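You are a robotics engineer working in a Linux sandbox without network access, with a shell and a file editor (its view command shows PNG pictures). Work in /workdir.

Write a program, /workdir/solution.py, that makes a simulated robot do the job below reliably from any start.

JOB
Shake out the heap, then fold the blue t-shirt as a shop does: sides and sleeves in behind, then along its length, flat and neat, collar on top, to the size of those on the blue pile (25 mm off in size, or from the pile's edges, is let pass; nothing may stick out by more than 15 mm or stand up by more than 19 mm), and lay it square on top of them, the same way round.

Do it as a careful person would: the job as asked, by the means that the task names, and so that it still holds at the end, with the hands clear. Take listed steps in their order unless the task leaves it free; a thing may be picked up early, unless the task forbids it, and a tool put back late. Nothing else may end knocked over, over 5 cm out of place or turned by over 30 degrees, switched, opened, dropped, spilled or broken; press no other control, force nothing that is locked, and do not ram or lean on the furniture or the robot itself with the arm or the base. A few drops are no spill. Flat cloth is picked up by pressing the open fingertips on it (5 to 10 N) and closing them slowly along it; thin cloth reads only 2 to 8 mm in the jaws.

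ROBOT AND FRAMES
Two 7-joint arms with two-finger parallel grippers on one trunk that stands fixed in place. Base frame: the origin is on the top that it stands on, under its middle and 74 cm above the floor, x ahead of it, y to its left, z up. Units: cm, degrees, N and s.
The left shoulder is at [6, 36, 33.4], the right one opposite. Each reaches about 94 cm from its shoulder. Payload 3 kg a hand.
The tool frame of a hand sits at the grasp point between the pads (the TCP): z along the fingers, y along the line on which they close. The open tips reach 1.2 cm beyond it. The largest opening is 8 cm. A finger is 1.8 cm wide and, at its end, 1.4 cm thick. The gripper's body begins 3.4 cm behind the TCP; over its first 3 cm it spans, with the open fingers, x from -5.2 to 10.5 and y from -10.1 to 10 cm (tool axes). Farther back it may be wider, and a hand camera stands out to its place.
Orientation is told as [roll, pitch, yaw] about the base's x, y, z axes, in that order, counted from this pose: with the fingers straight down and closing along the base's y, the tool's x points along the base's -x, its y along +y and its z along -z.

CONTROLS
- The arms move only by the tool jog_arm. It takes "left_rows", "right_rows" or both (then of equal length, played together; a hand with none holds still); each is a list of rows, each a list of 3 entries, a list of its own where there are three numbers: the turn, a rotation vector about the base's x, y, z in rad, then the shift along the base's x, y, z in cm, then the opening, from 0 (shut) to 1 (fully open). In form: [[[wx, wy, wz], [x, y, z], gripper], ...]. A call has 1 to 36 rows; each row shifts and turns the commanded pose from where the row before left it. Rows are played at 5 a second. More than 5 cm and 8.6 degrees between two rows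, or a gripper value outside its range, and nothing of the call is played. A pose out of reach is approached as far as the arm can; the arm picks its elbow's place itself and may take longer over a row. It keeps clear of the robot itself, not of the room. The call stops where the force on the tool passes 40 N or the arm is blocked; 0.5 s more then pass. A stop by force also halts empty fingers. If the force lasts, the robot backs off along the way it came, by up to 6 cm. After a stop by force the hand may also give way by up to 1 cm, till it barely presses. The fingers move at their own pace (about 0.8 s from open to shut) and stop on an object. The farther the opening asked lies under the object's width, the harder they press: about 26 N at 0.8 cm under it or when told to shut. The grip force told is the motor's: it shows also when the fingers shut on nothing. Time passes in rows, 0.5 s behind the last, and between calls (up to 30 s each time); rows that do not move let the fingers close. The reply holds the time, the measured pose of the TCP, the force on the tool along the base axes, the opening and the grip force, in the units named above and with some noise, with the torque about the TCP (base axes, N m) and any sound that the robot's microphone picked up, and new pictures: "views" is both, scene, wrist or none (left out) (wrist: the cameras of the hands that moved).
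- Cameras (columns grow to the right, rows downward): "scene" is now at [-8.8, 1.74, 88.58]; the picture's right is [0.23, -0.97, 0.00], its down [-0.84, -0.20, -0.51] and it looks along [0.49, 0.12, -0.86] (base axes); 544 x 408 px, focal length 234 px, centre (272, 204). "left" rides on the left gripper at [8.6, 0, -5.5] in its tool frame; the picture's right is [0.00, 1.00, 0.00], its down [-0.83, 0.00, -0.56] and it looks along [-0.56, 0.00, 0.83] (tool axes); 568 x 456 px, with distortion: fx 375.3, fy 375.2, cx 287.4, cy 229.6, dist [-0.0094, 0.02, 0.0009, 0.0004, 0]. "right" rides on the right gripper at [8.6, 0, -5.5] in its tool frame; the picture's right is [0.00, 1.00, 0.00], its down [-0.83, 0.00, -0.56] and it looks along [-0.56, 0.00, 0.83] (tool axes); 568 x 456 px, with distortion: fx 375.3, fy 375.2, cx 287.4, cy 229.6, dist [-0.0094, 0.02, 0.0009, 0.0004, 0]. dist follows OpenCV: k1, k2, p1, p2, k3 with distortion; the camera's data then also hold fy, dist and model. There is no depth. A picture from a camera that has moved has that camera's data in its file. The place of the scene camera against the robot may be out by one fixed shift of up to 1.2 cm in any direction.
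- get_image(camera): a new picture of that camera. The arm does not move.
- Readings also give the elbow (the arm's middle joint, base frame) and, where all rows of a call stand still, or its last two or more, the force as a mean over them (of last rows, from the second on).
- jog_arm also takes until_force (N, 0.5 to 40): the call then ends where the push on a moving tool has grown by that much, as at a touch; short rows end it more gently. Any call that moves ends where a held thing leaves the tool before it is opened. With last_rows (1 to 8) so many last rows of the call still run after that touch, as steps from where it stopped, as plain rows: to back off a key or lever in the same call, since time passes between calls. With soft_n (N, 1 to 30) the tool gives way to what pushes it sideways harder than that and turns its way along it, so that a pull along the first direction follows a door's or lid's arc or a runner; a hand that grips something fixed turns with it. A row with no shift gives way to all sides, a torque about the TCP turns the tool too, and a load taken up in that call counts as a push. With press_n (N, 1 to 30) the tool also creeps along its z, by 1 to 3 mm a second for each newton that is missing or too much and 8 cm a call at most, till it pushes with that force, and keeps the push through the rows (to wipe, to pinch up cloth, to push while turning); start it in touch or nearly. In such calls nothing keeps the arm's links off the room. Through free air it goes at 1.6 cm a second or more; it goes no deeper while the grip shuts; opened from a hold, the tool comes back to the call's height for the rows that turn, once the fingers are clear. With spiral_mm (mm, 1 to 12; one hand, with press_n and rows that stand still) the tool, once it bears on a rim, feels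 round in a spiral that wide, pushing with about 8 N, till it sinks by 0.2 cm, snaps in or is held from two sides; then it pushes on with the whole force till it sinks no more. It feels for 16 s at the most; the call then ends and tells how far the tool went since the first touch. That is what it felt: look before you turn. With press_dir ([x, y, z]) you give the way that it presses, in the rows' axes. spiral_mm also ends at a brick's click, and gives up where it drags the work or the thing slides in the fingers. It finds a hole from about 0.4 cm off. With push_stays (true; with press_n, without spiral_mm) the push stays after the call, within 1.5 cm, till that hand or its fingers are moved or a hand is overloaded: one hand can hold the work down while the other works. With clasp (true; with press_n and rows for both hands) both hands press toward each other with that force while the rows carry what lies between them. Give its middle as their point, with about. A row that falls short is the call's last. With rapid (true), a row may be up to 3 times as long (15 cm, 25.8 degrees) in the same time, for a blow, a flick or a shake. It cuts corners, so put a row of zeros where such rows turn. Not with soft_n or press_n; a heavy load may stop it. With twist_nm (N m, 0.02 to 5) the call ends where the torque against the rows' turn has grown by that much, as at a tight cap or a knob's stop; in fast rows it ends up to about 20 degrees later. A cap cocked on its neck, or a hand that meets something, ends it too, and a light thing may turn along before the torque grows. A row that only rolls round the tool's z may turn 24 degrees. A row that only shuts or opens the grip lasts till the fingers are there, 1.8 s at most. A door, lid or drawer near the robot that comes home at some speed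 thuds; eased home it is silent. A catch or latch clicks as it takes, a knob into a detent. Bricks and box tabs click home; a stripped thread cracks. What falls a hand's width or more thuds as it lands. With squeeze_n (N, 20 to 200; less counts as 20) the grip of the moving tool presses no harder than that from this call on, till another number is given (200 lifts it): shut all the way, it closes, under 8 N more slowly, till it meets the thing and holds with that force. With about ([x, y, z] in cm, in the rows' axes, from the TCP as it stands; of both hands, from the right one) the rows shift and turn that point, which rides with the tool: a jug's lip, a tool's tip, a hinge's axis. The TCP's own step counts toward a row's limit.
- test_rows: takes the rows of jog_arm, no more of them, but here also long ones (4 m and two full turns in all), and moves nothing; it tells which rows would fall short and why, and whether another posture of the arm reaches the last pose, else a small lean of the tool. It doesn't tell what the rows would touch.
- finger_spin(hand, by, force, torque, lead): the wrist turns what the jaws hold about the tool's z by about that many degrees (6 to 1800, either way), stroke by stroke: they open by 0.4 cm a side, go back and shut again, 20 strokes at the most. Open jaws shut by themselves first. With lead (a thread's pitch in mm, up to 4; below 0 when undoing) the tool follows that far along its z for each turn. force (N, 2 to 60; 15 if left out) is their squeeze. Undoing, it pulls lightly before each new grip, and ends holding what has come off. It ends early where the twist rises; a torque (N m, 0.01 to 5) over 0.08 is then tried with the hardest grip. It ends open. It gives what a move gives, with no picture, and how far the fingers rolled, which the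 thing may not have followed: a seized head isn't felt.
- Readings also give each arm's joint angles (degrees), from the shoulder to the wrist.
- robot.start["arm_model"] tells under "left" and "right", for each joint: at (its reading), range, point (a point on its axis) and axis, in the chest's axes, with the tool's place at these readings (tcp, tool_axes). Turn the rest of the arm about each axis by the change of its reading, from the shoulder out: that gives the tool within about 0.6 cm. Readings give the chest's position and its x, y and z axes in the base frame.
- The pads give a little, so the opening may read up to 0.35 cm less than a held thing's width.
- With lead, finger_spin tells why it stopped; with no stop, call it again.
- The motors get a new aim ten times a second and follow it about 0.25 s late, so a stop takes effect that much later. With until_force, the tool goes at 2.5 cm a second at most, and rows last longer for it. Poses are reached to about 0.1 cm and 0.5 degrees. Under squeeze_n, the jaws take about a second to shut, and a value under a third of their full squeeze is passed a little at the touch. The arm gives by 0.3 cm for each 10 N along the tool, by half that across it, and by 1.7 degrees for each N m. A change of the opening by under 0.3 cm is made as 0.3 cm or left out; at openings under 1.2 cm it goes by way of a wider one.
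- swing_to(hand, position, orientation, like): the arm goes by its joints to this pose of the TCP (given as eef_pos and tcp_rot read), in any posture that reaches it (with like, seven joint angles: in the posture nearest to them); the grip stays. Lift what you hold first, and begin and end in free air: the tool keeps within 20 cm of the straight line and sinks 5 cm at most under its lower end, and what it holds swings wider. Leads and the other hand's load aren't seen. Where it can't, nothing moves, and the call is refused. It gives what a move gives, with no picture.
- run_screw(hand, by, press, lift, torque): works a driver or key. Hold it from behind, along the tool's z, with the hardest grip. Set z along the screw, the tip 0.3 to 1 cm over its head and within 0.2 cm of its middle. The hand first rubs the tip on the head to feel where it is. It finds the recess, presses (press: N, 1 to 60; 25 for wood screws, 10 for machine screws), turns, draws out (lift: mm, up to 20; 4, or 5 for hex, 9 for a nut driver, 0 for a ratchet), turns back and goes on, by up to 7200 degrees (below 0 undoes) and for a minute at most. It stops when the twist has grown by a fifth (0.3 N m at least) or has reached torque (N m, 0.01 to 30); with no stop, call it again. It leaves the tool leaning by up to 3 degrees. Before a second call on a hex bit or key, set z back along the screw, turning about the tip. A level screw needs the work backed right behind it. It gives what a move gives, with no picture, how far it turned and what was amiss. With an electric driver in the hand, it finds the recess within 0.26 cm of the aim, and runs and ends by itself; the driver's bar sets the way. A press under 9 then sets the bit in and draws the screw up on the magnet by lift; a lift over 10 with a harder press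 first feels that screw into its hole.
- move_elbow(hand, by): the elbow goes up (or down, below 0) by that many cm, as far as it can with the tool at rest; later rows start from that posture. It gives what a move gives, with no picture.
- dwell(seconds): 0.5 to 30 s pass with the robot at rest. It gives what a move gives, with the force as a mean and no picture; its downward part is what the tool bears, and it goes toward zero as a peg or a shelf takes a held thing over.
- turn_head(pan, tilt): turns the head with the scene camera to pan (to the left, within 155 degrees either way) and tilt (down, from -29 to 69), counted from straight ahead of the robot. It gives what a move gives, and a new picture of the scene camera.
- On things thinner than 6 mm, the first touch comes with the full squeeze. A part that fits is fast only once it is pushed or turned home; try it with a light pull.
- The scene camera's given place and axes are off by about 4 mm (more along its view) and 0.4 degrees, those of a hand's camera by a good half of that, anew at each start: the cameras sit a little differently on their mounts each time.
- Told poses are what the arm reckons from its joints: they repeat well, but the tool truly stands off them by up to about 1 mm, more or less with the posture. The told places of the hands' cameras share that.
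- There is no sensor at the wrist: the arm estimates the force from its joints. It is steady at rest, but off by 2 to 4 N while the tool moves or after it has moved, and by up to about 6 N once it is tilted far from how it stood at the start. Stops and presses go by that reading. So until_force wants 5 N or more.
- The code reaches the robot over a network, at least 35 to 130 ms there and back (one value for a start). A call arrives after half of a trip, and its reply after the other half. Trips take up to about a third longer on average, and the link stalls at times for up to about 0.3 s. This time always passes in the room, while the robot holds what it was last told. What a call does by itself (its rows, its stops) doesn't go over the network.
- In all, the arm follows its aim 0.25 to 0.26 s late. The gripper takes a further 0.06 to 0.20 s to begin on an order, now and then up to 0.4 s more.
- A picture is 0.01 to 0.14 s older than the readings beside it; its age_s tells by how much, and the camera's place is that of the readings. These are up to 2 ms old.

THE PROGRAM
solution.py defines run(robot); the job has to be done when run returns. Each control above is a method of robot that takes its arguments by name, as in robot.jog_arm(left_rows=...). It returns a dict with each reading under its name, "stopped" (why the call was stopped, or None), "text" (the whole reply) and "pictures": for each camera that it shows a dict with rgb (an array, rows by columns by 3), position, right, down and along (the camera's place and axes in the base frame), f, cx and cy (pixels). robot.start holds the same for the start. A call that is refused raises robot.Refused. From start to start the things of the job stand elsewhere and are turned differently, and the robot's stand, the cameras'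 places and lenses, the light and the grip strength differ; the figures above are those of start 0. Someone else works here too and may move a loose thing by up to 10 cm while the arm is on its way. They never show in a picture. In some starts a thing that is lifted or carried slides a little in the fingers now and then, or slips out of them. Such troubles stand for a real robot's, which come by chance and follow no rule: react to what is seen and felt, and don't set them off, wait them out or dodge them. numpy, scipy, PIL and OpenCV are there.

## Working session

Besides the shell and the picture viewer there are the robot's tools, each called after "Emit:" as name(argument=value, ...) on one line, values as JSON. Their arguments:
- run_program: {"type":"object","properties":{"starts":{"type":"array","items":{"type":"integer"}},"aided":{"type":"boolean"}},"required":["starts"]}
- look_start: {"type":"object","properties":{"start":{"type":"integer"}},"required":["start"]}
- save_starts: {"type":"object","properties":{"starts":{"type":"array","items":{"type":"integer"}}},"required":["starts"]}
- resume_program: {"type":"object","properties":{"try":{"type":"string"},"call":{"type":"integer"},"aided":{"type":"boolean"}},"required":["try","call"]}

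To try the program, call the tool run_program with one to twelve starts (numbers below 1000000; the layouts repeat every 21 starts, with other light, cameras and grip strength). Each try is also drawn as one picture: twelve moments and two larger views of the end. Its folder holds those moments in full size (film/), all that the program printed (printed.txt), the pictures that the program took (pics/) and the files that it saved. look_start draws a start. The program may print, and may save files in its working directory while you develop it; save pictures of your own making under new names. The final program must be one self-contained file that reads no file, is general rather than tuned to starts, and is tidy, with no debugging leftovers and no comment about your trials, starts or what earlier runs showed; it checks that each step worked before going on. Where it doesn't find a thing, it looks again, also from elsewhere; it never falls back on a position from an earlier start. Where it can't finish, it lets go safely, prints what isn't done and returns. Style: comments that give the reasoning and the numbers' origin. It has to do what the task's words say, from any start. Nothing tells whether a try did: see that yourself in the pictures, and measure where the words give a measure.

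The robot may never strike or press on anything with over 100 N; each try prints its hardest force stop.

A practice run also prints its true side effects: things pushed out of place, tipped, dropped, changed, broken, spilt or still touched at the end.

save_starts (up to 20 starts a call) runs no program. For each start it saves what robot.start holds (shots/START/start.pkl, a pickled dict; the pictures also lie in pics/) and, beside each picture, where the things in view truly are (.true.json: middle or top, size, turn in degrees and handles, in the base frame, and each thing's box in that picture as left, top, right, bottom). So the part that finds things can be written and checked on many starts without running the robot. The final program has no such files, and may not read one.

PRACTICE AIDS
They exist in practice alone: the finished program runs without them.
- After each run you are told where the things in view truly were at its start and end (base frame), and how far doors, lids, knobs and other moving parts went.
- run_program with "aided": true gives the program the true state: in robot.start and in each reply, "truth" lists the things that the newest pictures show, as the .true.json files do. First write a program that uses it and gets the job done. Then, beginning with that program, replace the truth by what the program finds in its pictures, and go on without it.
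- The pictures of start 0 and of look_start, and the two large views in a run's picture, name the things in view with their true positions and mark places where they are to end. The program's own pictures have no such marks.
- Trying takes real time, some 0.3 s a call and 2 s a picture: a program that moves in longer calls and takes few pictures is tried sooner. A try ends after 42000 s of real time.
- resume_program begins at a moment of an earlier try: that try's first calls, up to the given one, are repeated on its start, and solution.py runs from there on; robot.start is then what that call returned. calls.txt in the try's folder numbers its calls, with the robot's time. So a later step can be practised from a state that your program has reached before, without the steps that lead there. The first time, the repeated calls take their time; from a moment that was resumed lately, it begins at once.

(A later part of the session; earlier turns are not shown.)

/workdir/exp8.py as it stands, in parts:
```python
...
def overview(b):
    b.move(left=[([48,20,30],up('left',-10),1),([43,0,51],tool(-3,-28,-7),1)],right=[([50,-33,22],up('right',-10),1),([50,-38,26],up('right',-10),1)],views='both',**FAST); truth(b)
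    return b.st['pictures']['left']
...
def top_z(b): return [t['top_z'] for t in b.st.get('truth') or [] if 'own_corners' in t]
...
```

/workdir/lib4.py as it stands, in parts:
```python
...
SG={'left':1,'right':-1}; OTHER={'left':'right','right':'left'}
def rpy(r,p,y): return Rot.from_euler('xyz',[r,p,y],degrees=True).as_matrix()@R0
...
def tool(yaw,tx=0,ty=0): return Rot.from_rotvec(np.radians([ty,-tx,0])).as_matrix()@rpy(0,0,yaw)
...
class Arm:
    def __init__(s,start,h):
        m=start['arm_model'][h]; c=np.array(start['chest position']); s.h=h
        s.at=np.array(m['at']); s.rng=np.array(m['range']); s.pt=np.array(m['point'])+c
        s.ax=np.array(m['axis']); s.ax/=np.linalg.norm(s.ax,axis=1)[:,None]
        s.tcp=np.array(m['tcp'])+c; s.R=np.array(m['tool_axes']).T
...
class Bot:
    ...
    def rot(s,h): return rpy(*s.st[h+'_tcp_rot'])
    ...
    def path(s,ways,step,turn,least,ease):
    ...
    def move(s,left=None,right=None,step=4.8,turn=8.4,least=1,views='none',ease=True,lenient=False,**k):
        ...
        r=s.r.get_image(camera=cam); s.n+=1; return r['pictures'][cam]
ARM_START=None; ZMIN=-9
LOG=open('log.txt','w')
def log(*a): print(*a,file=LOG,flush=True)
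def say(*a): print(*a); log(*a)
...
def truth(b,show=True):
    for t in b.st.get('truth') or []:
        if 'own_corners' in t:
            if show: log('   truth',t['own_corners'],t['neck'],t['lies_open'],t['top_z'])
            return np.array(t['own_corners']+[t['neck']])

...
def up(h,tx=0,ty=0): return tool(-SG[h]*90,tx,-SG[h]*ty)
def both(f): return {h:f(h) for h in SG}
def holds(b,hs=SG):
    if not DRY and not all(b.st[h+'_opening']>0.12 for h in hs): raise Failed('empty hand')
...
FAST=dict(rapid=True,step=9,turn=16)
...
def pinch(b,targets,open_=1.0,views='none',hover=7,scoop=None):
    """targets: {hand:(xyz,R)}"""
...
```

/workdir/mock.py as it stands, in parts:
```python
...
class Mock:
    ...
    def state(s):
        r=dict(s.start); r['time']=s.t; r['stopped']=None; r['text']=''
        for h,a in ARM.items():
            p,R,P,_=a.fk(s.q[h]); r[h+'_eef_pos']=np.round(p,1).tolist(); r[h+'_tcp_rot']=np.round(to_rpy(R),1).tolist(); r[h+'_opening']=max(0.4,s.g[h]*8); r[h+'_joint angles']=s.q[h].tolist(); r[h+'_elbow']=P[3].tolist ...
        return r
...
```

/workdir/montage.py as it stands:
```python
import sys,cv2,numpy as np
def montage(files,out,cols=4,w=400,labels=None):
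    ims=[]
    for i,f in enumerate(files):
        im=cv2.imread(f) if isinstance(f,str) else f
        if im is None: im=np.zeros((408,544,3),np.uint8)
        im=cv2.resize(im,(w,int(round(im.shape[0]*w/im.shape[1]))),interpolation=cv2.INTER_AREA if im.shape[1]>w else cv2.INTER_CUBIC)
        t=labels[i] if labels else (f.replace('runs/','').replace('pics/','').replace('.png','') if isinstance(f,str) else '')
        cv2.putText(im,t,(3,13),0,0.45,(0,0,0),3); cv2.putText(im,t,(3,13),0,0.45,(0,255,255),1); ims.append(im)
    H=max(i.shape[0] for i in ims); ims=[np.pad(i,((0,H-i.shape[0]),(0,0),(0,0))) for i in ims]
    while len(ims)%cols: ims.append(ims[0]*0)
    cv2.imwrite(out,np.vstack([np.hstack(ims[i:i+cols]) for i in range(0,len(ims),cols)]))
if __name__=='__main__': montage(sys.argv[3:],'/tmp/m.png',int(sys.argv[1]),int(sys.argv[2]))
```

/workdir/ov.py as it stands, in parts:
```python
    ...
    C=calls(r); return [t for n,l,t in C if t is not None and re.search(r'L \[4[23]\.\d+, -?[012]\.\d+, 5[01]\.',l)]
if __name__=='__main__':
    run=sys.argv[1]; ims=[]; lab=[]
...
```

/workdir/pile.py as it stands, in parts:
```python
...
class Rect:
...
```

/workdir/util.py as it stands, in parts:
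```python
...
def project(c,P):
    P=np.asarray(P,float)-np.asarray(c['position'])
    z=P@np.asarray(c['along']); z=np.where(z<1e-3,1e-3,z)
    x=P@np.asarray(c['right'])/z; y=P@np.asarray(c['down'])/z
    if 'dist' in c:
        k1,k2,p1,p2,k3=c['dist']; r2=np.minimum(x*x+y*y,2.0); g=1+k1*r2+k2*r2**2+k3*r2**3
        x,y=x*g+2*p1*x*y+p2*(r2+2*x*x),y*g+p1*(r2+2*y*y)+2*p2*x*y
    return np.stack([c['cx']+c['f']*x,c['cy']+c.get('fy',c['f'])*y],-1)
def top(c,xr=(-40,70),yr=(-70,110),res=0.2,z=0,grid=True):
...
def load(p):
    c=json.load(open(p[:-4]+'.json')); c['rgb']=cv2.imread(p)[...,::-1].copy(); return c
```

```bash
cd /workdir && ./lg 014_start3 200 | sed -n 62,84p; for s in 0 2 6 7; do echo "== $s"; grep -n -B7 -m1 "no room" runs/014_start$s/log.txt | sed -E 's/ F \[[^]]*\]//g; s/, /,/g' | cut -c1-190; done; cat runs/012_start4/calls.txt | tail -3; head -30 runs/012_start4/solution.py >/dev/null; grep -n "ARM_START" runs/012_start4/solution.py | cut -c1-200
```

```text
   truth [[51.2,25.2,1.3],[26.2,23.4,0.2],[27.1,-22.4,0.1],[56.8,-30.5,1.7]] [28.7,-30.0,1.4] 0.56 6.0
line pinch 3 0.52 0.85
36 jog_arm t=88.8 real=74 L [49.04,20.72,52.89] [-5,0,-90] 0.33 F [-0.6,-0.4,-2.5] R [48.94,-34.71,52.87] [5,0,90] 0.48 F [-0.6,2.1,-0.2] 
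37 jog_arm t=91.2 real=42 L [48.99,24.98,52.93] [-5,0,-90] 0.33 F [-1.2,-2.3,-3.5] R [48.94,-38.94,52.87] [5,0,90] 0.48 F [0.7,1.8,0.4] 
38 jog_arm t=92.2 real=16 L [49.01,24.63,51.0] [-5,0,-90] 0.33 F [0.0,-2.6,-2.5] R [49.04,-38.66,51.05] [5,0,90] 0.48 F [1.7,0.8,-0.2] 
   truth [[52.2,24.7,38.2],[48.2,24.6,18.0],[46.2,-28.7,6.8],[51.5,-29.6,29.5]] [49.7,-37.2,42.5] 0.11 52.5
line span 63.2 [0.0,-2.6,-2.5] [1.7,0.8,-0.2]
39 jog_arm t=94.7 real=45 L [23.98,24.58,25.9] [-40,0,-90] 0.33 F [0.5,-2.0,-1.3] R [23.91,-38.65,25.83] [40,0,90] 0.44 F [0.3,2.7,-0.4] 
   truth [[25.6,24.6,13.1],[29.7,24.7,0.2],[42.1,-27.7,0.1],[24.8,-29.8,4.1]] [23.5,-38.7,18.8] 0.25 27.0
40 jog_arm t=97.9 real=74 L [51.85,24.63,2.45] [-31,0,-90] 0.33 F [-0.2,-2.0,-0.6] R [51.91,-38.55,2.4] [30,0,90] 0.44 F [-0.3,2.5,0.4] 
   truth [[40.9,25.2,0.2],[37.8,24.7,0.2],[47.8,-27.5,0.1],[31.1,-29.5,1.0]] [43.4,-37.8,0.2] 0.45 4.1
41 jog_arm t=100.3 real=39 L [56.87,24.63,14.46] [-30,0,-90] 2.85 F [0.2,-0.5,-2.2] R [56.95,-38.57,14.47] [30,0,90] 2.77 F [-0.5,1.4,-1.2] 
42 jog_arm t=103.5 real=3 L [43.1,0.08,50.93] [-9,27,-5] 7.96 F [-0.5,-1.3,-2.5] R [49.96,-37.95,25.98] [10,0,90] 7.99 F [-0.4,2.2,0.6] 
   truth [[40.9,25.1,0.2],[37.8,24.7,0.2],[47.9,-27.3,0.1],[31.1,-29.4,1.0]] [43.5,-38.3,0.2] 0.46 3.4
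strip y -42.0 26.2 x [(28.25,53.5),(28.0,53.25),(27.75,52.5),(28.0,52.5),(28.0,52.5),(28.0,52.5),(28.25,52.5)] top [3.4]
push side 1 along 2.8 across -9.9 turn -1.7 spot -2.5
43 jog_arm t=106.2 real=2 L [32.01,69.49,16.02] [1,-20,-90] 7.96 F [-2.2,-0.6,-3.3] R [49.96,-37.96,25.93] [10,0,90] 7.99 F [-1.1,0.9,1.6] 
   posture left 5 -> 5.30 of 5 wound [   4    8  -60  139   22   55 -163] [ -56    4    0  140   14   53 -156]
44 swing_to t=109.4 real=2 L [32.01,69.54,16.04] [1,-20,-90] 7.96 F [-0.2,0.5,-2.8] R [49.96,-37.91,25.93] [10,0,90] 7.99 F [-0.3,1.8,1.4] 
45 jog_arm t=111.0 real=1 L [32.06,69.42,1.67] [0,-20,-90] 7.96 F [-1.1,-0.2,-0.7] R [49.96,-37.91,25.93] [10,0,90] 7.99 F [-0.4,1.8,1.4] 
46 jog_arm t=113.7 real=4 L [35.38,57.19,1.77] [1,-20,-92] 7.99 F [-0.9,1.1,-2.1] R [49.96,-37.91,25.93] [10,0,90] 7.99 F [-0.3,1.7,1.4] 
47 jog_arm t=115.3 real=2 L [45.46,62.24,16.03] [-15,0,-90] 7.96 F [-1.0,-1.7,-1.2] R [49.99,-37.88,25.92] [10,0,90] 7.99 F [-0.4,0.7,1.7] 
48 jog_arm t=117.2 real=2 L [47.01,41.99,44.94] [0,34,0] 7.96 F [-0.6,0.7,-2.0] R [49.99,-37.9,25.92] [10,0,90] 7.99 F [-0.6,0.9,1.0] 
== 0
44-17 swing_to t=37.4 real=57 L [47.02,32.5,60.05] [-12,-20,-88] 0.32 E [6,37,66] R [46.97,-38.6,60.03] [12,-20,88] 0.75 E [8,-34,66] 
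45-18 jog_arm t=38.6 real=29 L [47.03,33.94,60.05] [-12,-20,-88] 0.32 E [6,37,66] R [47.04,-40.06,59.98] [13,-20,88] 0.75 E [9,-34,66] 
46-   posture right 1 -> 1.01 of 6  [ -42  -12   22   90   22  119 -104] [ -42  -12   22   90   22  119 -104]
47-19 jog_arm t=40.0 real=32 L [46.98,35.77,60.13] [-12,-20,-88] 0.32 E [7,38,66] R [47.06,-41.89,60.06] [12,-20,88] 0.75 E [9,-35,66] 
48-   posture right 0 -> 0.30 of 2  [ -42  -11   21   89   20  119 -105] [ -42  -11   21   89   20  119 -105]
49-20 jog_arm t=40.9 real=21 L [47.0,36.41,60.08] [-12,-20,-88] 0.32 E [7,38,66] R [47.06,-42.32,60.08] [12,-20,88] 0.75 E [9,-35,66] 
50-   posture right 0 -> 0.30 of 1  [ -42  -10   21   88   20  119 -106] [ -42  -10   21   88   20  119 -106]
51:again: no room for the arm
== 2
108-39 jog_arm t=92.6 real=83 L [46.97,33.56,60.09] [-12,-20,-88] 0.32 E [6,37,66] R [47.04,-39.45,59.83] [13,-20,88] 0.53 E [8,-36,66] 
109-   posture right 1 -> 2.00 of 7  [-19 -11   4  91  18 117 -99] [ -35  -12   17   90   20  118 -102]
110-40 swing_to t=93.7 real=28 L [46.96,33.53,60.09] [-12,-20,-88] 0.32 E [6,37,66] R [47.02,-39.44,59.84] [13,-20,88] 0.53 E [8,-35,66] 
111-41 jog_arm t=95.3 real=38 L [46.97,35.88,59.99] [-12,-20,-88] 0.32 E [7,37,66] R [47.08,-41.99,59.75] [13,-20,88] 0.53 E [9,-36,66] 
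112-   posture right 0 -> 0.30 of 2  [ -30  -10   11   89   18  118 -103] [ -30  -10   11   89   18  118 -103]
113-42 jog_arm t=96.1 real=19 L [47.02,36.55,60.07] [-12,-20,-88] 0.32 E [7,37,66] R [46.95,-42.27,59.86] [12,-20,88] 0.53 E [9,-36,66] 
114-   posture right 0 -> 0.30 of 1  [ -30  -10   11   89   19  118 -104] [ -30  -10   11   89   19  118 -104]
115:again: no room for the arm
== 6
44-17 swing_to t=40.4 real=56 L [46.98,32.49,59.88] [-12,-20,-88] 0.49 E [6,34,66] R [47.0,-38.6,59.97] [12,-20,88] 0.68 E [8,-34,66] 
45-18 jog_arm t=41.6 real=31 L [46.97,34.01,59.82] [-12,-20,-88] 0.49 E [7,35,66] R [47.01,-40.04,59.85] [12,-20,88] 0.68 E [8,-34,66] 
46-   posture right 1 -> 1.01 of 6  [ -42  -12   22   91   22  118 -104] [ -42  -12   22   91   22  118 -104]
47-19 jog_arm t=43.0 real=44 L [46.94,35.96,59.92] [-12,-20,-88] 0.49 E [7,35,66] R [46.99,-41.89,59.99] [12,-20,88] 0.65 E [9,-35,66] 
48-   posture right 0 -> 0.30 of 2  [ -42  -11   21   89   20  119 -106] [ -42  -11   21   89   20  119 -106]
49-20 jog_arm t=43.8 real=28 L [46.92,36.38,59.81] [-12,-20,-88] 0.49 E [7,35,66] R [47.03,-42.3,59.89] [12,-20,88] 0.65 E [9,-35,66] 
50-   posture right 0 -> 0.30 of 1  [ -42  -11   21   89   20  119 -106] [ -42  -11   21   89   20  119 -106]
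51:again: no room for the arm
== 7
83-   q right [6,16,-18,28,41,146,-69]
84-31 jog_arm t=78.2 real=165 L [47.0,21.47,60.05] [-13,-20,-88] 0.4 E [6,36,66] R [46.97,-27.53,75.57] [12,-20,88] 0.4 E [22,-37,62] 
85-   truth [[46.8,22.3,58.9],[49.2,17.7,21.9],[51.3,-23.8,7.6],[46.7,-28.9,74.1]] [43.4,-31.4,39.3] 0.1 77.2
86-  held {'left': (0,1.4),'right': (3,2.0)} t 78.2
87-hang side span 52.9 print 0.034 [ 2 38 39 42 44 46 49 52 66 53] 67.5 87
88-   posture right 0 -> 25.30 of 25  [ 11  16 -27  28  45 146 -70] [ -5  14   4  32  32 143 -67]
89-32 swing_to t=80.2 real=43 L [46.98,21.47,60.06] [-13,-20,-88] 0.4 E [6,36,66] R [46.91,-27.45,75.73] [12,-20,88] 0.4 E [22,-37,62] 
90:FAILED no room for the arm
6 10.1 s jog_arm
7 13.2 s jog_arm
8 14.9 s dwell
```

```bash
cd /workdir && python3 - <<'E'
import pickle
s=pickle.load(open('shots/3/start.pkl','rb'))
open('armstart.py','w').write('ARM_START='+repr({'arm_model':s['arm_model'],'chest position':s['chest position']})+'\n')
print(len(open('armstart.py').read()))
E
cat > res1.py <<'E'
def survey(b,c,z=36,right=None):
    for k,dy in enumerate((-7,7)):
        b.move(left=([c[0]+9,c[1]+dy,z],rpy(0,34,0),1),right=right if k==0 else None,views='wrist',**FAST)
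    truth(b); return b.st['pictures']['left']
PARK=([50,-36,24],up('right',-10),1)
def mid_at(xs,inset=1.6,pull=0.5):
    X={'left':xs[0]+inset,'right':xs[1]-inset}
    Y={'left':0,'right':180}; OUT={'left':5,'right':-20}
    return lambda h,y,z,ty=0,out=0:([X[h]-SG[h]*out,y,z],tool(Y[h],OUT[h],ty),0)
def peel(b,yf,xs,H,yb,op=0.85):
    at=mid_at(xs)
    b.move(left=([xs[0]+7,yf+8,26],tool(0,-5),op),right=([xs[1],yf-22,24],tool(140,-10),op),**FAST)
    b.move(right=([xs[1],yf-4,18],tool(180,-20),op),**FAST)
    pinch(b,both(lambda h:at(h,yf,1.4)[:2]),open_=op); truth(b)
    b.move(**both(lambda h:[at(h,yf,6,0,0.3),at(h,yb,H,-15 if h=='left' else 0,0.5)]),views='scene'); truth(b); holds(b)
    flip=yb+2*(31-H)
    b.move(**both(lambda h:at(h,flip-8,H,10,0.5)),views='scene'); truth(b)
    b.move(**both(lambda h:at(h,flip+3,H-2,20,0.5)),views='scene'); truth(b)
    b.move(**both(lambda h:at(h,flip+H,2.6,28,0.5)),views='both'); truth(b)
    P=both(b.pos); u=np.array([0,1.,0])
    b.move(**both(lambda h:[(None,None,0.35),(P[h]+u*2.5+[0,0,0.3],b.rot(h),0.35),(P[h]+u*4+[0,0,2],b.rot(h),0.35),(P[h]+u*2+[0,0,12],b.rot(h),0.35)]))
    return flip+H
def packet(b,yc):
    b.move(right=([52,-15,24],tool(150,-10),1),**FAST)
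    P=shirt_pts(b,survey(b,(40,yc),40,PARK),1.0); y0,y1=P[:,1].min(),P[:,1].max()
    X=lambda v:(float(P[np.abs(P[:,1]-v)<0.5][:,0].min()),float(P[np.abs(P[:,1]-v)<0.5][:,0].max()))
    say('packet y %.1f %.1f'%(y0,y1),'x',[X(v) for v in np.linspace(y0+5,y1-2,5)],'top',top_z(b))
    xs=X(y0+6)
    return xs,[P[np.abs(P[:,0]-x)<0.8][:,1].min() for x in (xs[0]+2.5,xs[1]-2.5)]
def run(robot):
    b=Bot(robot); b.pile=Rect((35.1,51.9),1.7)
    try:
        survey(b,(40,-22)); survey(b,(40,8))
        end=peel(b,-7.7,(28.0,52.5),15,-21)
        xs,ys=packet(b,end-17)
        op=0.7
        T={'left':([xs[0]+1.9,ys[0]+2.5,1.4],tool(-90,10)),'right':([xs[1]-1.8,ys[1]+2.8,1.4],tool(180,-20))}
        b.move(left=([xs[0]+5,ys[0]+10,26],tool(-90),op),right=([xs[1],-22,24],tool(140,-10),op),**FAST)
        b.move(right=([xs[1],ys[1],18],tool(180,-20),op),**FAST)
        pinch(b,T,open_=op,views='wrist'); truth(b)
        P=both(b.pos); y=(P['left'][1]+P['right'][1])/2
        at=lambda h,dy,z,ty=0:([P[h][0]-SG[h]*1.0,P[h][1]+dy,z],tool(-90 if h=='left' else 180,10 if h=='left' else -20,ty),0)
        b.move(**both(lambda h:[at(h,3,12),at(h,14,38)]),views='both'); truth(b); holds(b)
        b.move(**both(lambda h:[at(h,24,36),at(h,24,32)]),views='scene'); truth(b)
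        b.move(**both(lambda h:[at(h,20,28,-10),at(h,-2,7,-15),at(h,-6.5,3.5,-15)]),views='both'); truth(b)
        P=both(b.pos)
        b.move(**both(lambda h:[(None,None,0.6),(P[h]+[-SG[h]*1.5,-1.5,0],b.rot(h),0.6),(P[h]+[-SG[h]*2,-3,10],b.rot(h),0.6)]))
        packet(b,y+10)
    except Failed as e: say('FAILED',e)
E
cat lib4.py armstart.py pile.py exp8.py res1.py > solution.py
cat > /tmp/d10.py <<'E'
import sys; sys.path.insert(0,'/workdir')
import os; os.chdir('/tmp')
from mock import Mock
exec(open('/workdir/solution.py').read()); ARM_START=None
def blob(x0,x1,y0,y1):
    X,Y=np.meshgrid(np.arange(x0,x1,.25),np.arange(y0,y1,.25)); return np.stack([X.ravel(),Y.ravel()],1)
m=Mock(quiet=len(sys.argv)>1); b=Bot(m); m.quiet,q=True,m.quiet; overview(b); m.start=m.state(); m.quiet=q
shirt_pts=lambda *a,**k:blob(28,53,-8,27)
run(m)
E
python3 /tmp/d10.py
```

```text
1478
   t=3 left [ 49. -29.  36.] q [40 35 16 72 24 59 32] min x 17 min y -13 q4 87 GAP -2.8 
   t=4 left [ 49. -15.  36.] q [35 31 11 72 19 91 40] min x 24 min y -9 q4 73 GAP 2.1 
   t=5 left [49.  1. 36.] q [ 26  19   7  89  16 102  33] min x 22 min y -0 q4 89 
   t=6 left [49. 15. 36.] q [ 19   7   2 104  12 101  20] min x 17 min y 12 q4 104 
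   t=7 left [35.  0. 26.] q [ 32  -8  18 138   8  53  44] min x 7 min y 6 q4 138 
   t=7 right [ 52. -30.  24.] q [  14   -1   -7  133    1   58 -133] min x 11 min y -37 q4 136 
   t=9 right [ 52. -12.  18.] q [  22   17    3  117    8   64 -160] min x 16 min y -33 q4 129 
   t=10 left [30. -8.  8.] q [ 43  19  17 138 -26  23  82] min x 10 min y 1 q4 141 
   t=10 right [51. -8.  9.] q [  25   28    5  117    9   53 -157] min x 23 min y -28 q4 118 
   t=11 left [30. -8.  2.] q [ 49  30   9 135 -35  16  90] min x 19 min y 1 q4 137 
   t=11 right [51. -8.  2.] q [  25   37    5  115    9   46 -158] min x 27 min y -25 q4 117 
   t=12 left [30. -8.  2.] q [ 49  30   9 135 -35  16  90] min x 20 min y 1 q4 135 
   t=12 right [51. -8.  2.] q [  25   37    5  115    9   46 -158] min x 29 min y -25 q4 115 
   t=13 left [ 29. -21.  15.] q [ 43  23  23 124 -21  19  82] min x 18 min y -7 q4 137 
   t=13 right [ 51. -21.  15.] q [  17   14    0  127    7   58 -168] min x 21 min y -32 q4 127 
   t=15 left [29.  3. 15.] q [ 33  -2  25 151 -14  37  69] min x 9 min y -4 q4 151 
   t=15 right [51.  3. 15.] q [  27   28   10  108   18   57 -156] min x 22 min y -30 q4 124 
   t=16 left [29. 14. 13.] q [ 29  -9  22 162 -21  40  68] min x 7 min y 10 q4 162 
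   t=16 right [51. 14. 13.] q [  29   39   15   96   25   51 -155] min x 26 min y -24 q4 104 
   t=18 left [29. 26.  3.] q [ 20  14  11 161 -45  40  72] min x 10 min y 16 q4 163 
   t=18 right [51. 26.  3.] q [  36   64   19   72   27   42 -157] min x 29 min y -20 q4 92 
   t=19 left [29. 28. 15.] q [ 18 -10  16 162 -21  64  42] min x 7 min y 20 q4 163 
   t=19 right [51. 28. 15.] q [  37   53   18   72   26   50 -150] min x 29 min y -16 q4 74 
   t=21 right [ 52. -15.  24.] q [  26    4   -3  126    5   59 -129] min x 16 min y -32 q4 126 
   t=23 left [49.  2. 40.] q [ 19  18  14  85  15 106  35] min x 8 min y 7 q4 150 
   t=23 right [ 50. -36.  24.] q [ 14  -6 -14 138  -2  58 -89] min x 11 min y -37 q4 138 
   t=24 left [49. 16. 40.] q [ 11   6   9 100  11 107  20] min x 17 min y 13 q4 100 
packet y -8.0 26.8 x [(28.0, 52.75), (28.0, 52.75), (28.0, 52.75), (28.0, 52.75), (28.0, 52.75)] top []
   t=25 left [33.  2. 26.] q [ 29 -15  23 145   8  49 -44] min x 4 min y 8 q4 145 
   t=25 right [ 53. -22.  24.] q [  23    2   -7  129    3   59 -126] min x 11 min y -36 q4 137 
   t=27 right [53. -8. 18.] q [  27   20    1  113   10   65 -157] min x 17 min y -32 q4 125 
   t=28 left [30. -6.  8.] q [ 35  18  22 141 -43  22   6] min x 8 min y 3 q4 147 
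   t=28 right [51. -5.  9.] q [  29   29    2  114   11   54 -156] min x 23 min y -26 q4 114 
   t=29 left [30. -6.  1.] q [ 43  29  13 136 -58  17  19] min x 20 min y 3 q4 139 
   t=29 right [51. -5.  2.] q [  29   38    3  112   12   48 -158] min x 27 min y -24 q4 114 
   t=31 left [30. -6.  1.] q [ 43  29  13 136 -58  17  19] min x 21 min y 3 q4 136 
   t=31 right [51. -5.  2.] q [  29   38    3  112   12   48 -158] min x 28 min y -23 q4 112 
   t=31 left [29.  8. 38.] q [ 34 -42  17 150   4  64 -44] min x -8 min y 4 q4 156 
   t=31 right [52.  9. 38.] q [  36   27    6   72   11   96 -139] min x 22 min y -24 q4 111 
   swing left [ 50 -40   3 150  -7  64 -35]
   t=35 left [29. 19. 32.] q [ 46 -51  -5 163 -11  66 -43] min x -7 min y 18 q4 163 
   t=35 right [52. 19. 32.] q [  41   35    7   70   11   79 -137] min x 23 min y -22 q4 72 
   t=37 left [ 29. -12.   3.] q [ 72  30  -8 139  -8  -7 -17] min x -5 min y 1 q4 164 
   t=37 right [ 52. -12.   3.] q [  32   36   -3  112   -2   57 -150] min x 24 min y -23 q4 112 
   t=39 left [ 27. -15.  13.] q [ 78  16 -10 139  -7   8 -15] min x 11 min y -2 q4 139 
   t=39 right [ 54. -15.  13.] q [  30   25   -5  112   -3   67 -153] min x 24 min y -26 q4 112 
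   t=41 right [ 52. -15.  24.] q [  30    4   -7  126    5   59 -130] min x 16 min y -32 q4 126 
   t=42 left [49. -2. 40.] q [ 52  24 -24  77  26 111  31] min x 11 min y -3 q4 135 
   t=42 right [ 50. -36.  24.] q [ 18  -6 -18 138  -2  58 -88] min x 11 min y -37 q4 138 
   t=44 left [49. 12. 40.] q [ 50  10 -29  96  17 108  21] min x 17 min y 8 q4 96 
packet y -8.0 26.8 x [(28.0, 52.75), (28.0, 52.75), (28.0, 52.75), (28.0, 52.75), (28.0, 52.75)] top []
```

```bash
cd /workdir && sed -i 's/survey(b,(40,-22)); survey(b,(40,8))/survey(b,(40,-9),38); survey(b,(40,10))/' res1.py && cat lib4.py armstart.py pile.py exp8.py res1.py > solution.py && python3 /tmp/d10.py q
```

```text
packet y -8.0 26.8 x [(28.0, 52.75), (28.0, 52.75), (28.0, 52.75), (28.0, 52.75), (28.0, 52.75)] top []
packet y -8.0 26.8 x [(28.0, 52.75), (28.0, 52.75), (28.0, 52.75), (28.0, 52.75), (28.0, 52.75)] top []
```

Emit:
resume_program(try="014_start3", call=42, aided=true)

```text
start 3: the program ran to its end; ended at 172 s after 32 calls; force stops 2, the hardest at 48 N; side effects: none; picture: runs/015_start3/film.png
truly, at the start (base frame, cm): blue t-shirt middle [43.8, 10.8, 4.4], its own corners (two of the hem, then the upper outer ends) [[42.9, 20.2, 0.4], [45.6, 9.8, 0.2], [31.2, 18.9, 1.2], [49.7, 17.7, 0.1]], the middle of its top edge [40.6, -0.1, 0.5], 12% lying open
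truly, at the end (base frame, cm): blue t-shirt middle [42.4, 13.2, 0.3], its own corners (two of the hem, then the upper outer ends) [[41.7, 16.6, 0.2], [38.9, 17.0, 0.2], [24.2, 14.6, 0.1], [57.5, 8.9, -15.6]], the middle of its top edge [42.3, -6.8, 0.2], 35% lying open
packet y -1.5 33.2 x [(27.5, 53.0), (27.25, 53.25), (26.75, 53.0), (26.75, 52.5), (26.5, 52.75)] top [4.0]
packet y -9.0 28.2 x [(27.0, 55.0), (23.0, 59.25), (20.5, 59.75), (23.75, 58.75), (28.0, 54.75)] top [4.5]
```

```bash
cd /workdir; ./lg 015_start3 180; ls runs/015_start3/pics | grep png | tr '\n' ' '
```

```text
1 jog_arm t=104.8 real=2 L [48.98,-15.97,38.04] [-13,24,-6] 7.96 F [-2.0,-0.6,-2.6] R [49.96,-37.87,25.97] [10,0,90] 7.99 F [0.1,2.0,0.3] 
2 jog_arm t=105.8 real=1 L [49.03,-2.05,37.98] [0,33,0] 7.96 F [-1.3,-4.4,-2.5] R [49.97,-37.87,25.95] [10,0,90] 7.99 F [1.4,1.4,2.2] 
   truth [[40.9,25.1,0.2],[37.8,24.7,0.2],[47.9,-27.3,0.1],[31.1,-29.4,1.0]] [43.5,-38.3,0.2] 0.46 3.4
3 jog_arm t=106.6 real=1 L [49.02,3.06,36.01] [0,35,0] 7.96 F [1.5,-1.8,-1.6] R [49.95,-37.92,25.94] [10,0,90] 7.99 F [0.6,0.8,2.6] 
4 jog_arm t=108.4 real=2 L [48.92,16.81,36.05] [0,34,0] 7.96 F [-0.8,-2.1,-2.5] R [49.98,-37.86,25.93] [10,0,90] 7.99 F [1.8,2.7,0.0] 
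   truth [[40.9,25.1,0.2],[37.8,24.7,0.2],[47.9,-27.3,0.1],[31.1,-29.4,1.0]] [43.5,-38.3,0.2] 0.46 3.4
5 jog_arm t=110.7 real=2 L [35.1,0.44,26.01] [0,5,0] 6.77 F [0.1,-0.8,-3.9] R [52.45,-29.89,24.09] [6,-8,139] 6.81 F [-1.6,1.8,1.0] 
6 jog_arm t=112.7 real=2 L [35.08,0.42,26.0] [0,5,0] 6.77 F [0.0,-0.7,-3.8] R [52.51,-11.81,18.06] [0,-20,180] 6.81 F [-1.2,0.7,0.2] 
7 jog_arm t=113.9 real=1 L [29.53,-7.71,8.45] [1,-5,0] 6.77 F [-0.8,0.0,-0.6] R [50.95,-7.66,8.55] [0,-20,180] 6.81 F [0.5,0.4,0.0] 
8 jog_arm t=115.1 real=15 L [29.66,-7.7,1.69] [0,-5,0] 6.77 F [-1.7,-1.2,6.8] R [50.96,-7.68,1.96] [0,-20,-180] 6.81 F [-1.6,-0.8,7.7] 
9 jog_arm t=120.8 real=119 L [29.65,-7.72,1.71] [0,-5,0] 0.67 F [0.8,-1.1,4.2] R [51.03,-7.68,1.94] [0,-20,-180] 0.67 F [-2.6,1.6,7.7] 
   truth [[41.8,22.1,0.2],[38.7,21.9,0.2],[48.6,-25.3,0.1],[31.4,-26.9,1.0]] [43.9,-35.7,0.2] 0.44 3.6
10 jog_arm t=123.2 real=24 L [29.12,-20.87,14.76] [-15,-5,0] 0.63 F [0.7,-1.1,-1.3] R [51.27,-20.82,14.7] [0,-20,-180] 0.67 F [-1.7,1.3,0.0] 
   truth [[40.4,1.5,0.2],[37.6,1.0,0.2],[48.4,-25.3,0.1],[31.3,-27.5,0.9]] [44.0,-35.9,0.2] 0.29 16.0
11 jog_arm t=125.3 real=24 L [29.11,3.0,15.03] [10,-5,0] 0.63 F [-0.9,-1.0,-0.8] R [51.43,3.11,14.99] [-10,-20,-178] 0.67 F [-1.3,-0.4,-0.9] 
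   truth [[40.3,1.8,0.2],[37.7,1.3,0.2],[47.7,-8.8,0.5],[30.6,-10.0,1.3]] [43.0,-18.9,0.2] 0.19 16.3
12 jog_arm t=127.5 real=25 L [29.09,13.91,13.05] [20,-5,-1] 0.63 F [-0.3,-2.5,-1.9] R [51.33,13.79,13.02] [-20,-19,-177] 0.67 F [-0.8,1.3,0.1] 
   truth [[40.8,8.7,0.2],[38.2,8.8,0.2],[47.6,-0.2,1.1],[30.4,-1.0,1.8]] [42.7,-10.1,0.2] 0.2 14.2
13 jog_arm t=128.9 real=20 L [29.21,25.82,2.86] [32,8,-1] 0.63 F [-0.8,-1.1,13.7] R [51.55,26.07,2.9] [-31,-18,-174] 0.63 F [-0.3,-0.7,11.7] 
   truth [[40.9,16.4,0.2],[38.1,16.6,0.2],[47.6,8.2,1.5],[30.4,7.3,2.3]] [42.9,-1.3,0.2] 0.23 4.2
14 jog_arm t=132.7 real=43 L [28.96,27.98,14.51] [37,18,0] 2.81 F [-0.6,-2.9,0.5] R [51.45,28.04,14.6] [-31,-18,-174] 2.74 F [1.1,1.5,0.6] 
15 jog_arm t=134.5 real=1 L [29.0,27.93,14.52] [37,18,0] 2.81 F [-0.5,-2.9,0.0] R [52.01,-14.98,24.01] [5,-9,150] 7.99 F [0.1,1.8,-1.3] 
16 jog_arm t=136.9 real=2 L [49.04,2.03,40.03] [0,34,0] 7.99 F [-0.7,-1.4,-3.9] R [49.96,-35.92,23.94] [10,0,90] 7.99 F [0.7,1.1,-0.1] 
17 jog_arm t=137.9 real=1 L [49.05,16.07,40.05] [0,34,0] 7.99 F [0.7,-1.8,-2.0] R [50.02,-35.84,24.03] [10,0,90] 7.99 F [0.5,1.0,0.4] 
   truth [[40.8,19.4,0.2],[38.0,19.6,0.2],[47.6,11.3,1.5],[30.4,10.2,2.2]] [43.1,1.9,0.2] 0.24 4.0
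packet y -1.5 33.2 x [(27.5,53.0),(27.25,53.25),(26.75,53.0),(26.75,52.5),(26.5,52.75)] top [4.0]
18 jog_arm t=140.1 real=1 L [32.46,10.19,25.92] [0,0,-90] 5.59 F [-0.8,-0.8,-2.2] R [53.21,-21.98,23.97] [7,-8,139] 5.59 F [-0.4,0.5,0.4] 
19 jog_arm t=141.3 real=1 L [32.44,10.21,25.93] [0,0,-90] 5.59 F [-0.5,-0.8,-2.0] R [53.28,1.66,18.01] [0,-20,-180] 5.59 F [-0.7,2.4,-1.4] 
20 jog_arm t=143.0 real=1 L [29.44,2.7,8.41] [10,0,-90] 5.59 F [0.2,-0.3,-0.5] R [51.44,4.5,8.55] [0,-20,180] 5.59 F [0.0,0.0,-0.3] 
21 jog_arm t=144.4 real=7 L [29.3,2.8,1.93] [10,0,-90] 5.59 F [-3.2,0.0,0.1] R [51.43,4.58,2.32] [0,-20,-180] 5.59 F [-0.9,1.2,3.2] stopped in row 3 (left hand): the force on the t
22 jog_arm t=150.8 real=66 L [29.33,2.77,2.01] [10,0,-90] 0.41 F [-2.9,-0.9,1.7] R [51.4,4.49,2.29] [0,-20,-180] 0.67 F [-0.6,1.6,3.4] 
   truth [[40.8,19.4,0.2],[38.1,19.5,0.2],[47.6,11.0,1.2],[30.4,10.1,2.1]] [42.6,1.7,0.5] 0.24 4.1
   posture left 7 -> 7.12 of 9  [ 27  24  19 146 -77  15  30] [ 27  24  19 146 -77  15  30]
23 jog_arm t=152.9 real=24 L [28.28,13.11,29.21] [8,3,-90] 0.41 F [1.6,-1.9,-1.4] R [52.33,14.77,29.36] [-8,-13,-178] 0.59 F [-3.9,0.2,0.8] 
   posture left 0 -> 2.30 of 2  [ 33 -44  17 163   5  56 -47] [ 55 -42  -6 163 -14  57 -32]
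24 swing_to t=154.4 real=12 L [28.31,13.1,29.21] [8,3,-90] 0.41 F [0.5,-1.6,-1.7] R [52.41,14.8,29.34] [-8,-13,-178] 0.59 F [-3.7,0.0,0.4] 
25 jog_arm t=155.5 real=10 L [28.28,16.78,38.03] [9,1,-90] 0.41 F [1.7,-0.6,-1.8] R [52.39,18.47,37.93] [-12,-9,-177] 0.59 F [-1.9,1.9,0.6] 
   truth [[40.8,19.4,0.2],[38.0,19.5,0.2],[25.2,19.6,16.4],[60.5,18.2,12.9]] [42.1,15.4,36.9] 0.14 39.3
26 jog_arm t=157.4 real=17 L [28.38,23.67,36.58] [-13,10,-92] 0.41 F [2.0,-2.0,-1.3] R [52.3,26.07,36.59] [-24,-1,-176] 0.59 F [-1.3,0.5,0.8] 
   truth [[40.8,19.4,0.2],[38.0,19.5,0.2],[25.1,27.7,15.3],[61.3,26.8,12.1]] [41.8,23.0,34.8] 0.17 37.6
27 jog_arm t=160.7 real=35 L [28.3,-3.76,3.52] [10,-15,-91] 0.37 F [0.5,0.9,-1.6] R [52.47,-2.05,3.45] [15,-20,177] 0.59 F [-2.9,1.8,0.5] 
   truth [[41.7,16.6,0.2],[38.9,17.0,0.2],[24.2,14.5,0.1],[58.4,8.4,-15.1]] [42.2,-5.5,3.1] 0.33 4.7
28 jog_arm t=163.1 real=16 L [26.25,-6.74,13.48] [10,-15,-91] 4.77 F [-0.6,-0.6,-3.2] R [54.46,-5.07,13.5] [16,-20,177] 4.77 F [-0.3,0.2,-0.1] 
29 jog_arm t=165.1 real=1 L [26.29,-6.75,13.49] [10,-15,-91] 4.77 F [0.0,-1.8,-3.2] R [52.07,-14.89,23.91] [5,-9,150] 7.96 F [-1.0,-0.2,1.3] 
30 jog_arm t=167.4 real=2 L [48.96,6.73,40.01] [0,34,0] 7.99 F [-0.7,-1.9,-2.0] R [49.97,-36.13,24.01] [10,0,90] 7.96 F [-0.7,2.0,1.2] 
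   posture left 2 -> 2.30 of 2 wound [ 82  27 -68  89  32 115  13] [ 28  13   0  91  16 107  28]
31 swing_to t=170.3 real=1 L [48.98,6.76,40.02] [0,34,0] 7.99 F [-0.4,-1.6,-2.3] R [49.95,-36.04,24.01] [10,0,90] 7.96 F [-1.1,2.0,1.4] 
32 jog_arm t=171.5 real=1 L [48.98,20.64,39.97] [0,34,0] 7.99 F [-0.2,-1.8,-1.9] R [49.96,-36.01,24.0] [10,0,90] 7.96 F [0.3,-0.2,0.3] 
   truth [[41.7,16.6,0.2],[38.9,17.0,0.2],[24.2,14.6,0.1],[57.5,8.9,-15.6]] [42.3,-6.8,0.2] 0.35 4.5
packet y -9.0 28.2 x [(27.0,55.0),(23.0,59.25),(20.5,59.75),(23.75,58.75),(28.0,54.75)] top [4.5]
059_left.png 059_right.png 059_scene.png 060_left.png 061_left.png 062_left.png 063_left.png 071_scene.png 072_scene.png 073_scene.png 074_left.png 074_right.png 074_scene.png 077_left.png 077_right.png 079_left.png 083_left.png 083_right.png 085_left.png 085_right.png 089_left.png 089_right.png 089_scene.png 090_scene.png 091_left.png 091_right.png 091_scene.png 094_left.png 094_right.png 097_left.png 
```

```bash
cd /workdir/runs/015_start3/pics && python3 - <<'E'
import sys; sys.path.insert(0,'/workdir')
import cv2
from montage import montage
ims=[];lab=[]
for f in '071_scene 072_scene 073_scene 074_scene 089_scene 090_scene'.split():
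    ims.append(cv2.convertScaleAbs(cv2.imread(f+'.png')[90:310,130:404],alpha=1.3)); lab.append(f)
for f in '079_left 083_left 083_right 085_left 085_right 097_left'.split():
    ims.append(cv2.convertScaleAbs(cv2.imread(f+'.png'),alpha=1.3)); lab.append(f)
montage(ims,'/tmp/m.png',4,470,lab)
E
```

```text
(no output)
```

View /tmp/m.png

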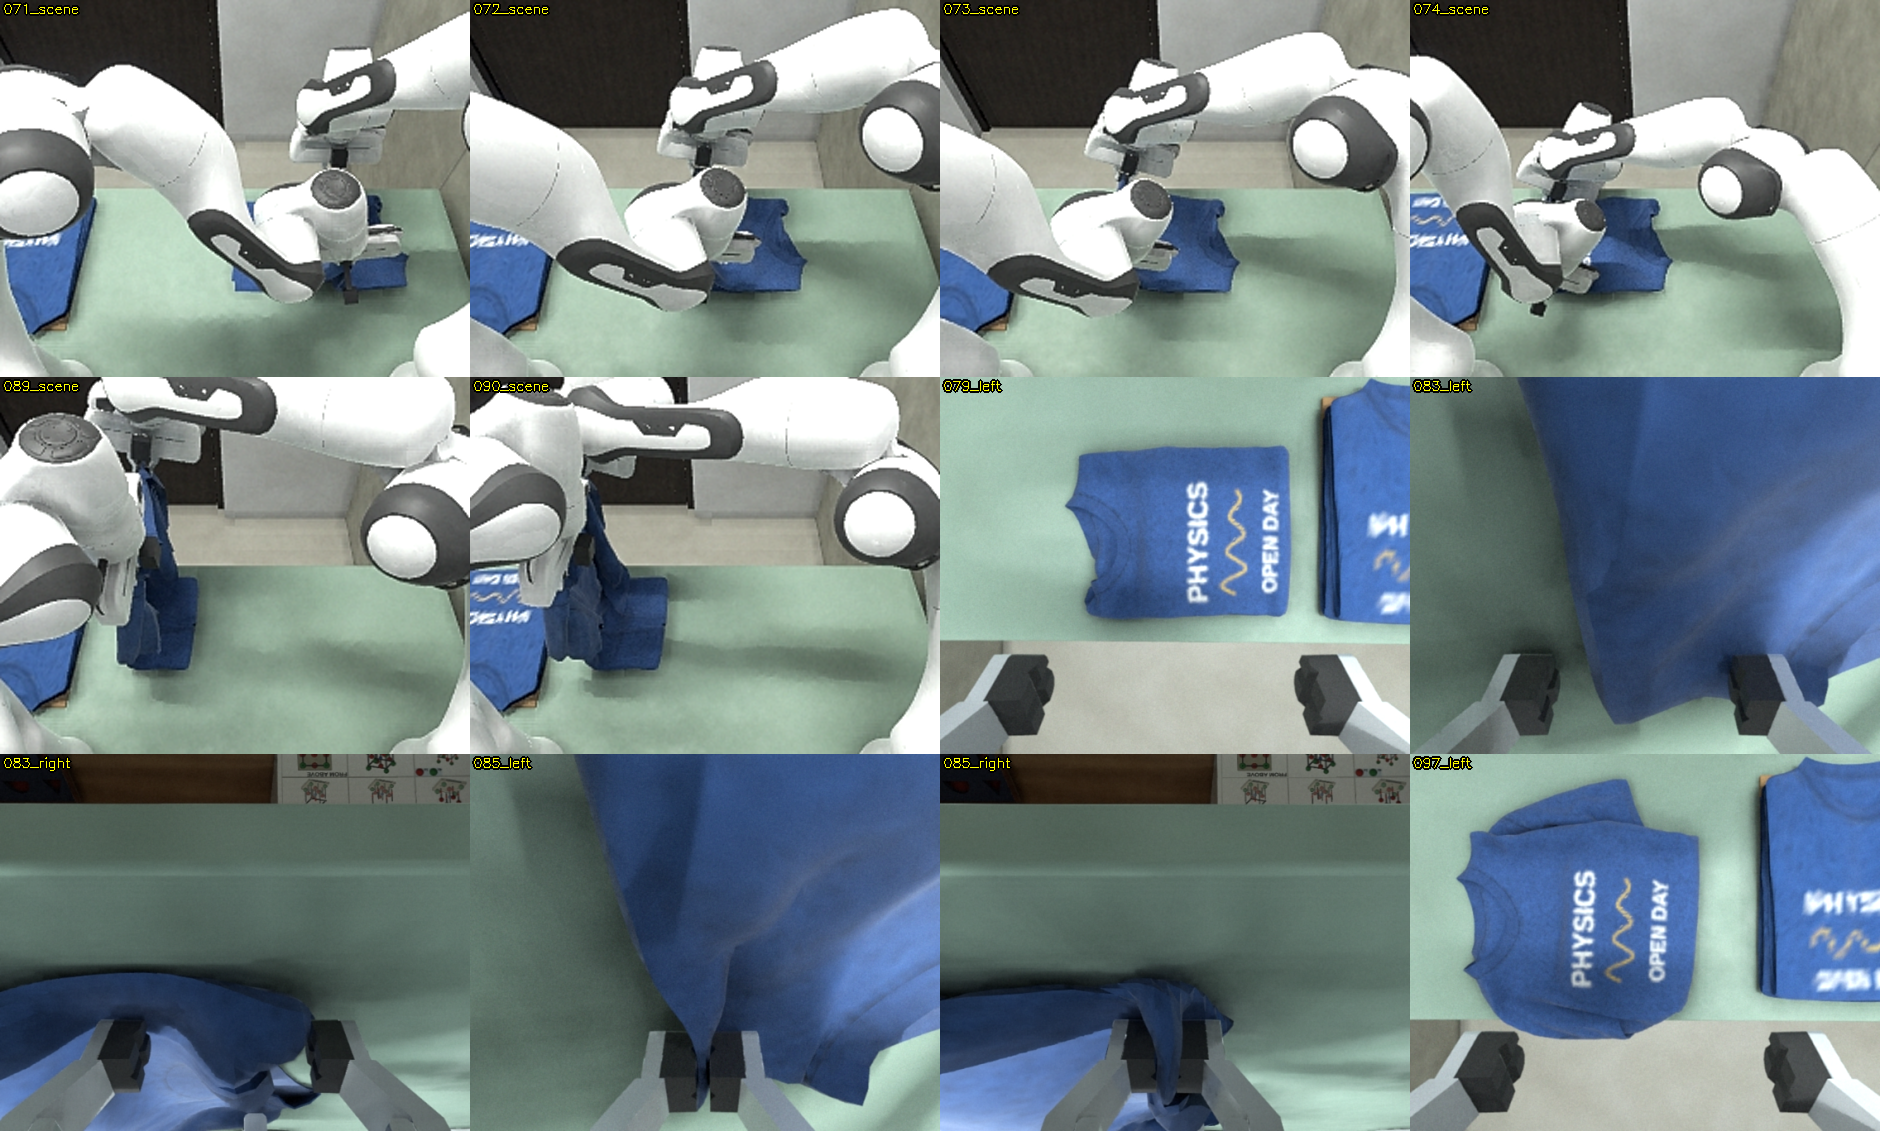

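```bash
cd /workdir && cat > stereo.py <<'E'
import sys
from util import *; from montage import montage
from scipy import ndimage as ndi
def plane(c,X,Y,z,g):
    uv=project(c,np.stack([X,Y,X*0+z],-1)).astype(np.float32)
    return cv2.remap(g,uv[...,0],uv[...,1],cv2.INTER_LINEAR)
def band(c):
    g=np.log(c['rgb'].astype(np.float32).sum(2)+20)
    d=cv2.GaussianBlur(g,(0,0),1.0)-cv2.GaussianBlur(g,(0,0),4)
    return np.tanh(d/0.02).astype(np.float32)
def heights(a,b,xr,yr,zs,res=0.15,win=1.0):
    X,Y=np.meshgrid(np.arange(xr[1],xr[0],-res),np.arange(yr[1],yr[0],-res),indexing='ij')
    ga,gb=band(a),band(b); S=lambda v:cv2.GaussianBlur(v,(0,0),win/res)
    best=None
    for dx in (-0.3,-0.15,0,0.15,0.3):
        C=[]
        for z in zs:
            A,B=plane(a,X,Y,z,ga),plane(b,X+dx,Y,z,gb)
            C.append(S(A*B)/np.sqrt(S(A*A)*S(B*B)+1e-6))
        C=np.array(C); sc=C.max(0).mean()
        if best is None or sc>best[0]: best=(sc,dx,C)
    C=best[2]; return zs[C.argmax(0)],C.max(0),best[:2]
def show(a,b,xr,yr,z0=0):
    zs=np.arange(z0-1,z0+6.5,0.1); H,C,inf=heights(a,b,xr,yr,zs); print(inf)
    im=cv2.applyColorMap(np.clip((H-z0)/5*255,0,255).astype(np.uint8),cv2.COLORMAP_TURBO); im[C<0.3]=0
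    for i in range(15,H.shape[0],22):
        for j in range(10,H.shape[1]-10,28):
            if C[i,j]>0.3: cv2.putText(im,'%d'%round((H[i,j]-z0)*10),(j-8,i+4),0,0.33,(255,255,255),1)
    return [np.clip(top(b,xr,yr,0.15,z0+1.5)*1.3,0,255).astype(np.uint8),im]
if __name__=='__main__':
    r='runs/015_start3/pics/%03d_left.png'
    ims=show(load(r%60),load(r%61),(22,58),(-45,15))+show(load(r%62),load(r%63),(22,58),(-25,35))+show(load(r%77),load(r%79),(22,58),(-10,50))
    montage(ims,'/tmp/m.png',2,800)
E
python3 stereo.py
```

```text
(np.float32(0.52767324), -0.3)
(np.float32(0.5588492), 0)
(np.float32(0.56795144), 0)
```

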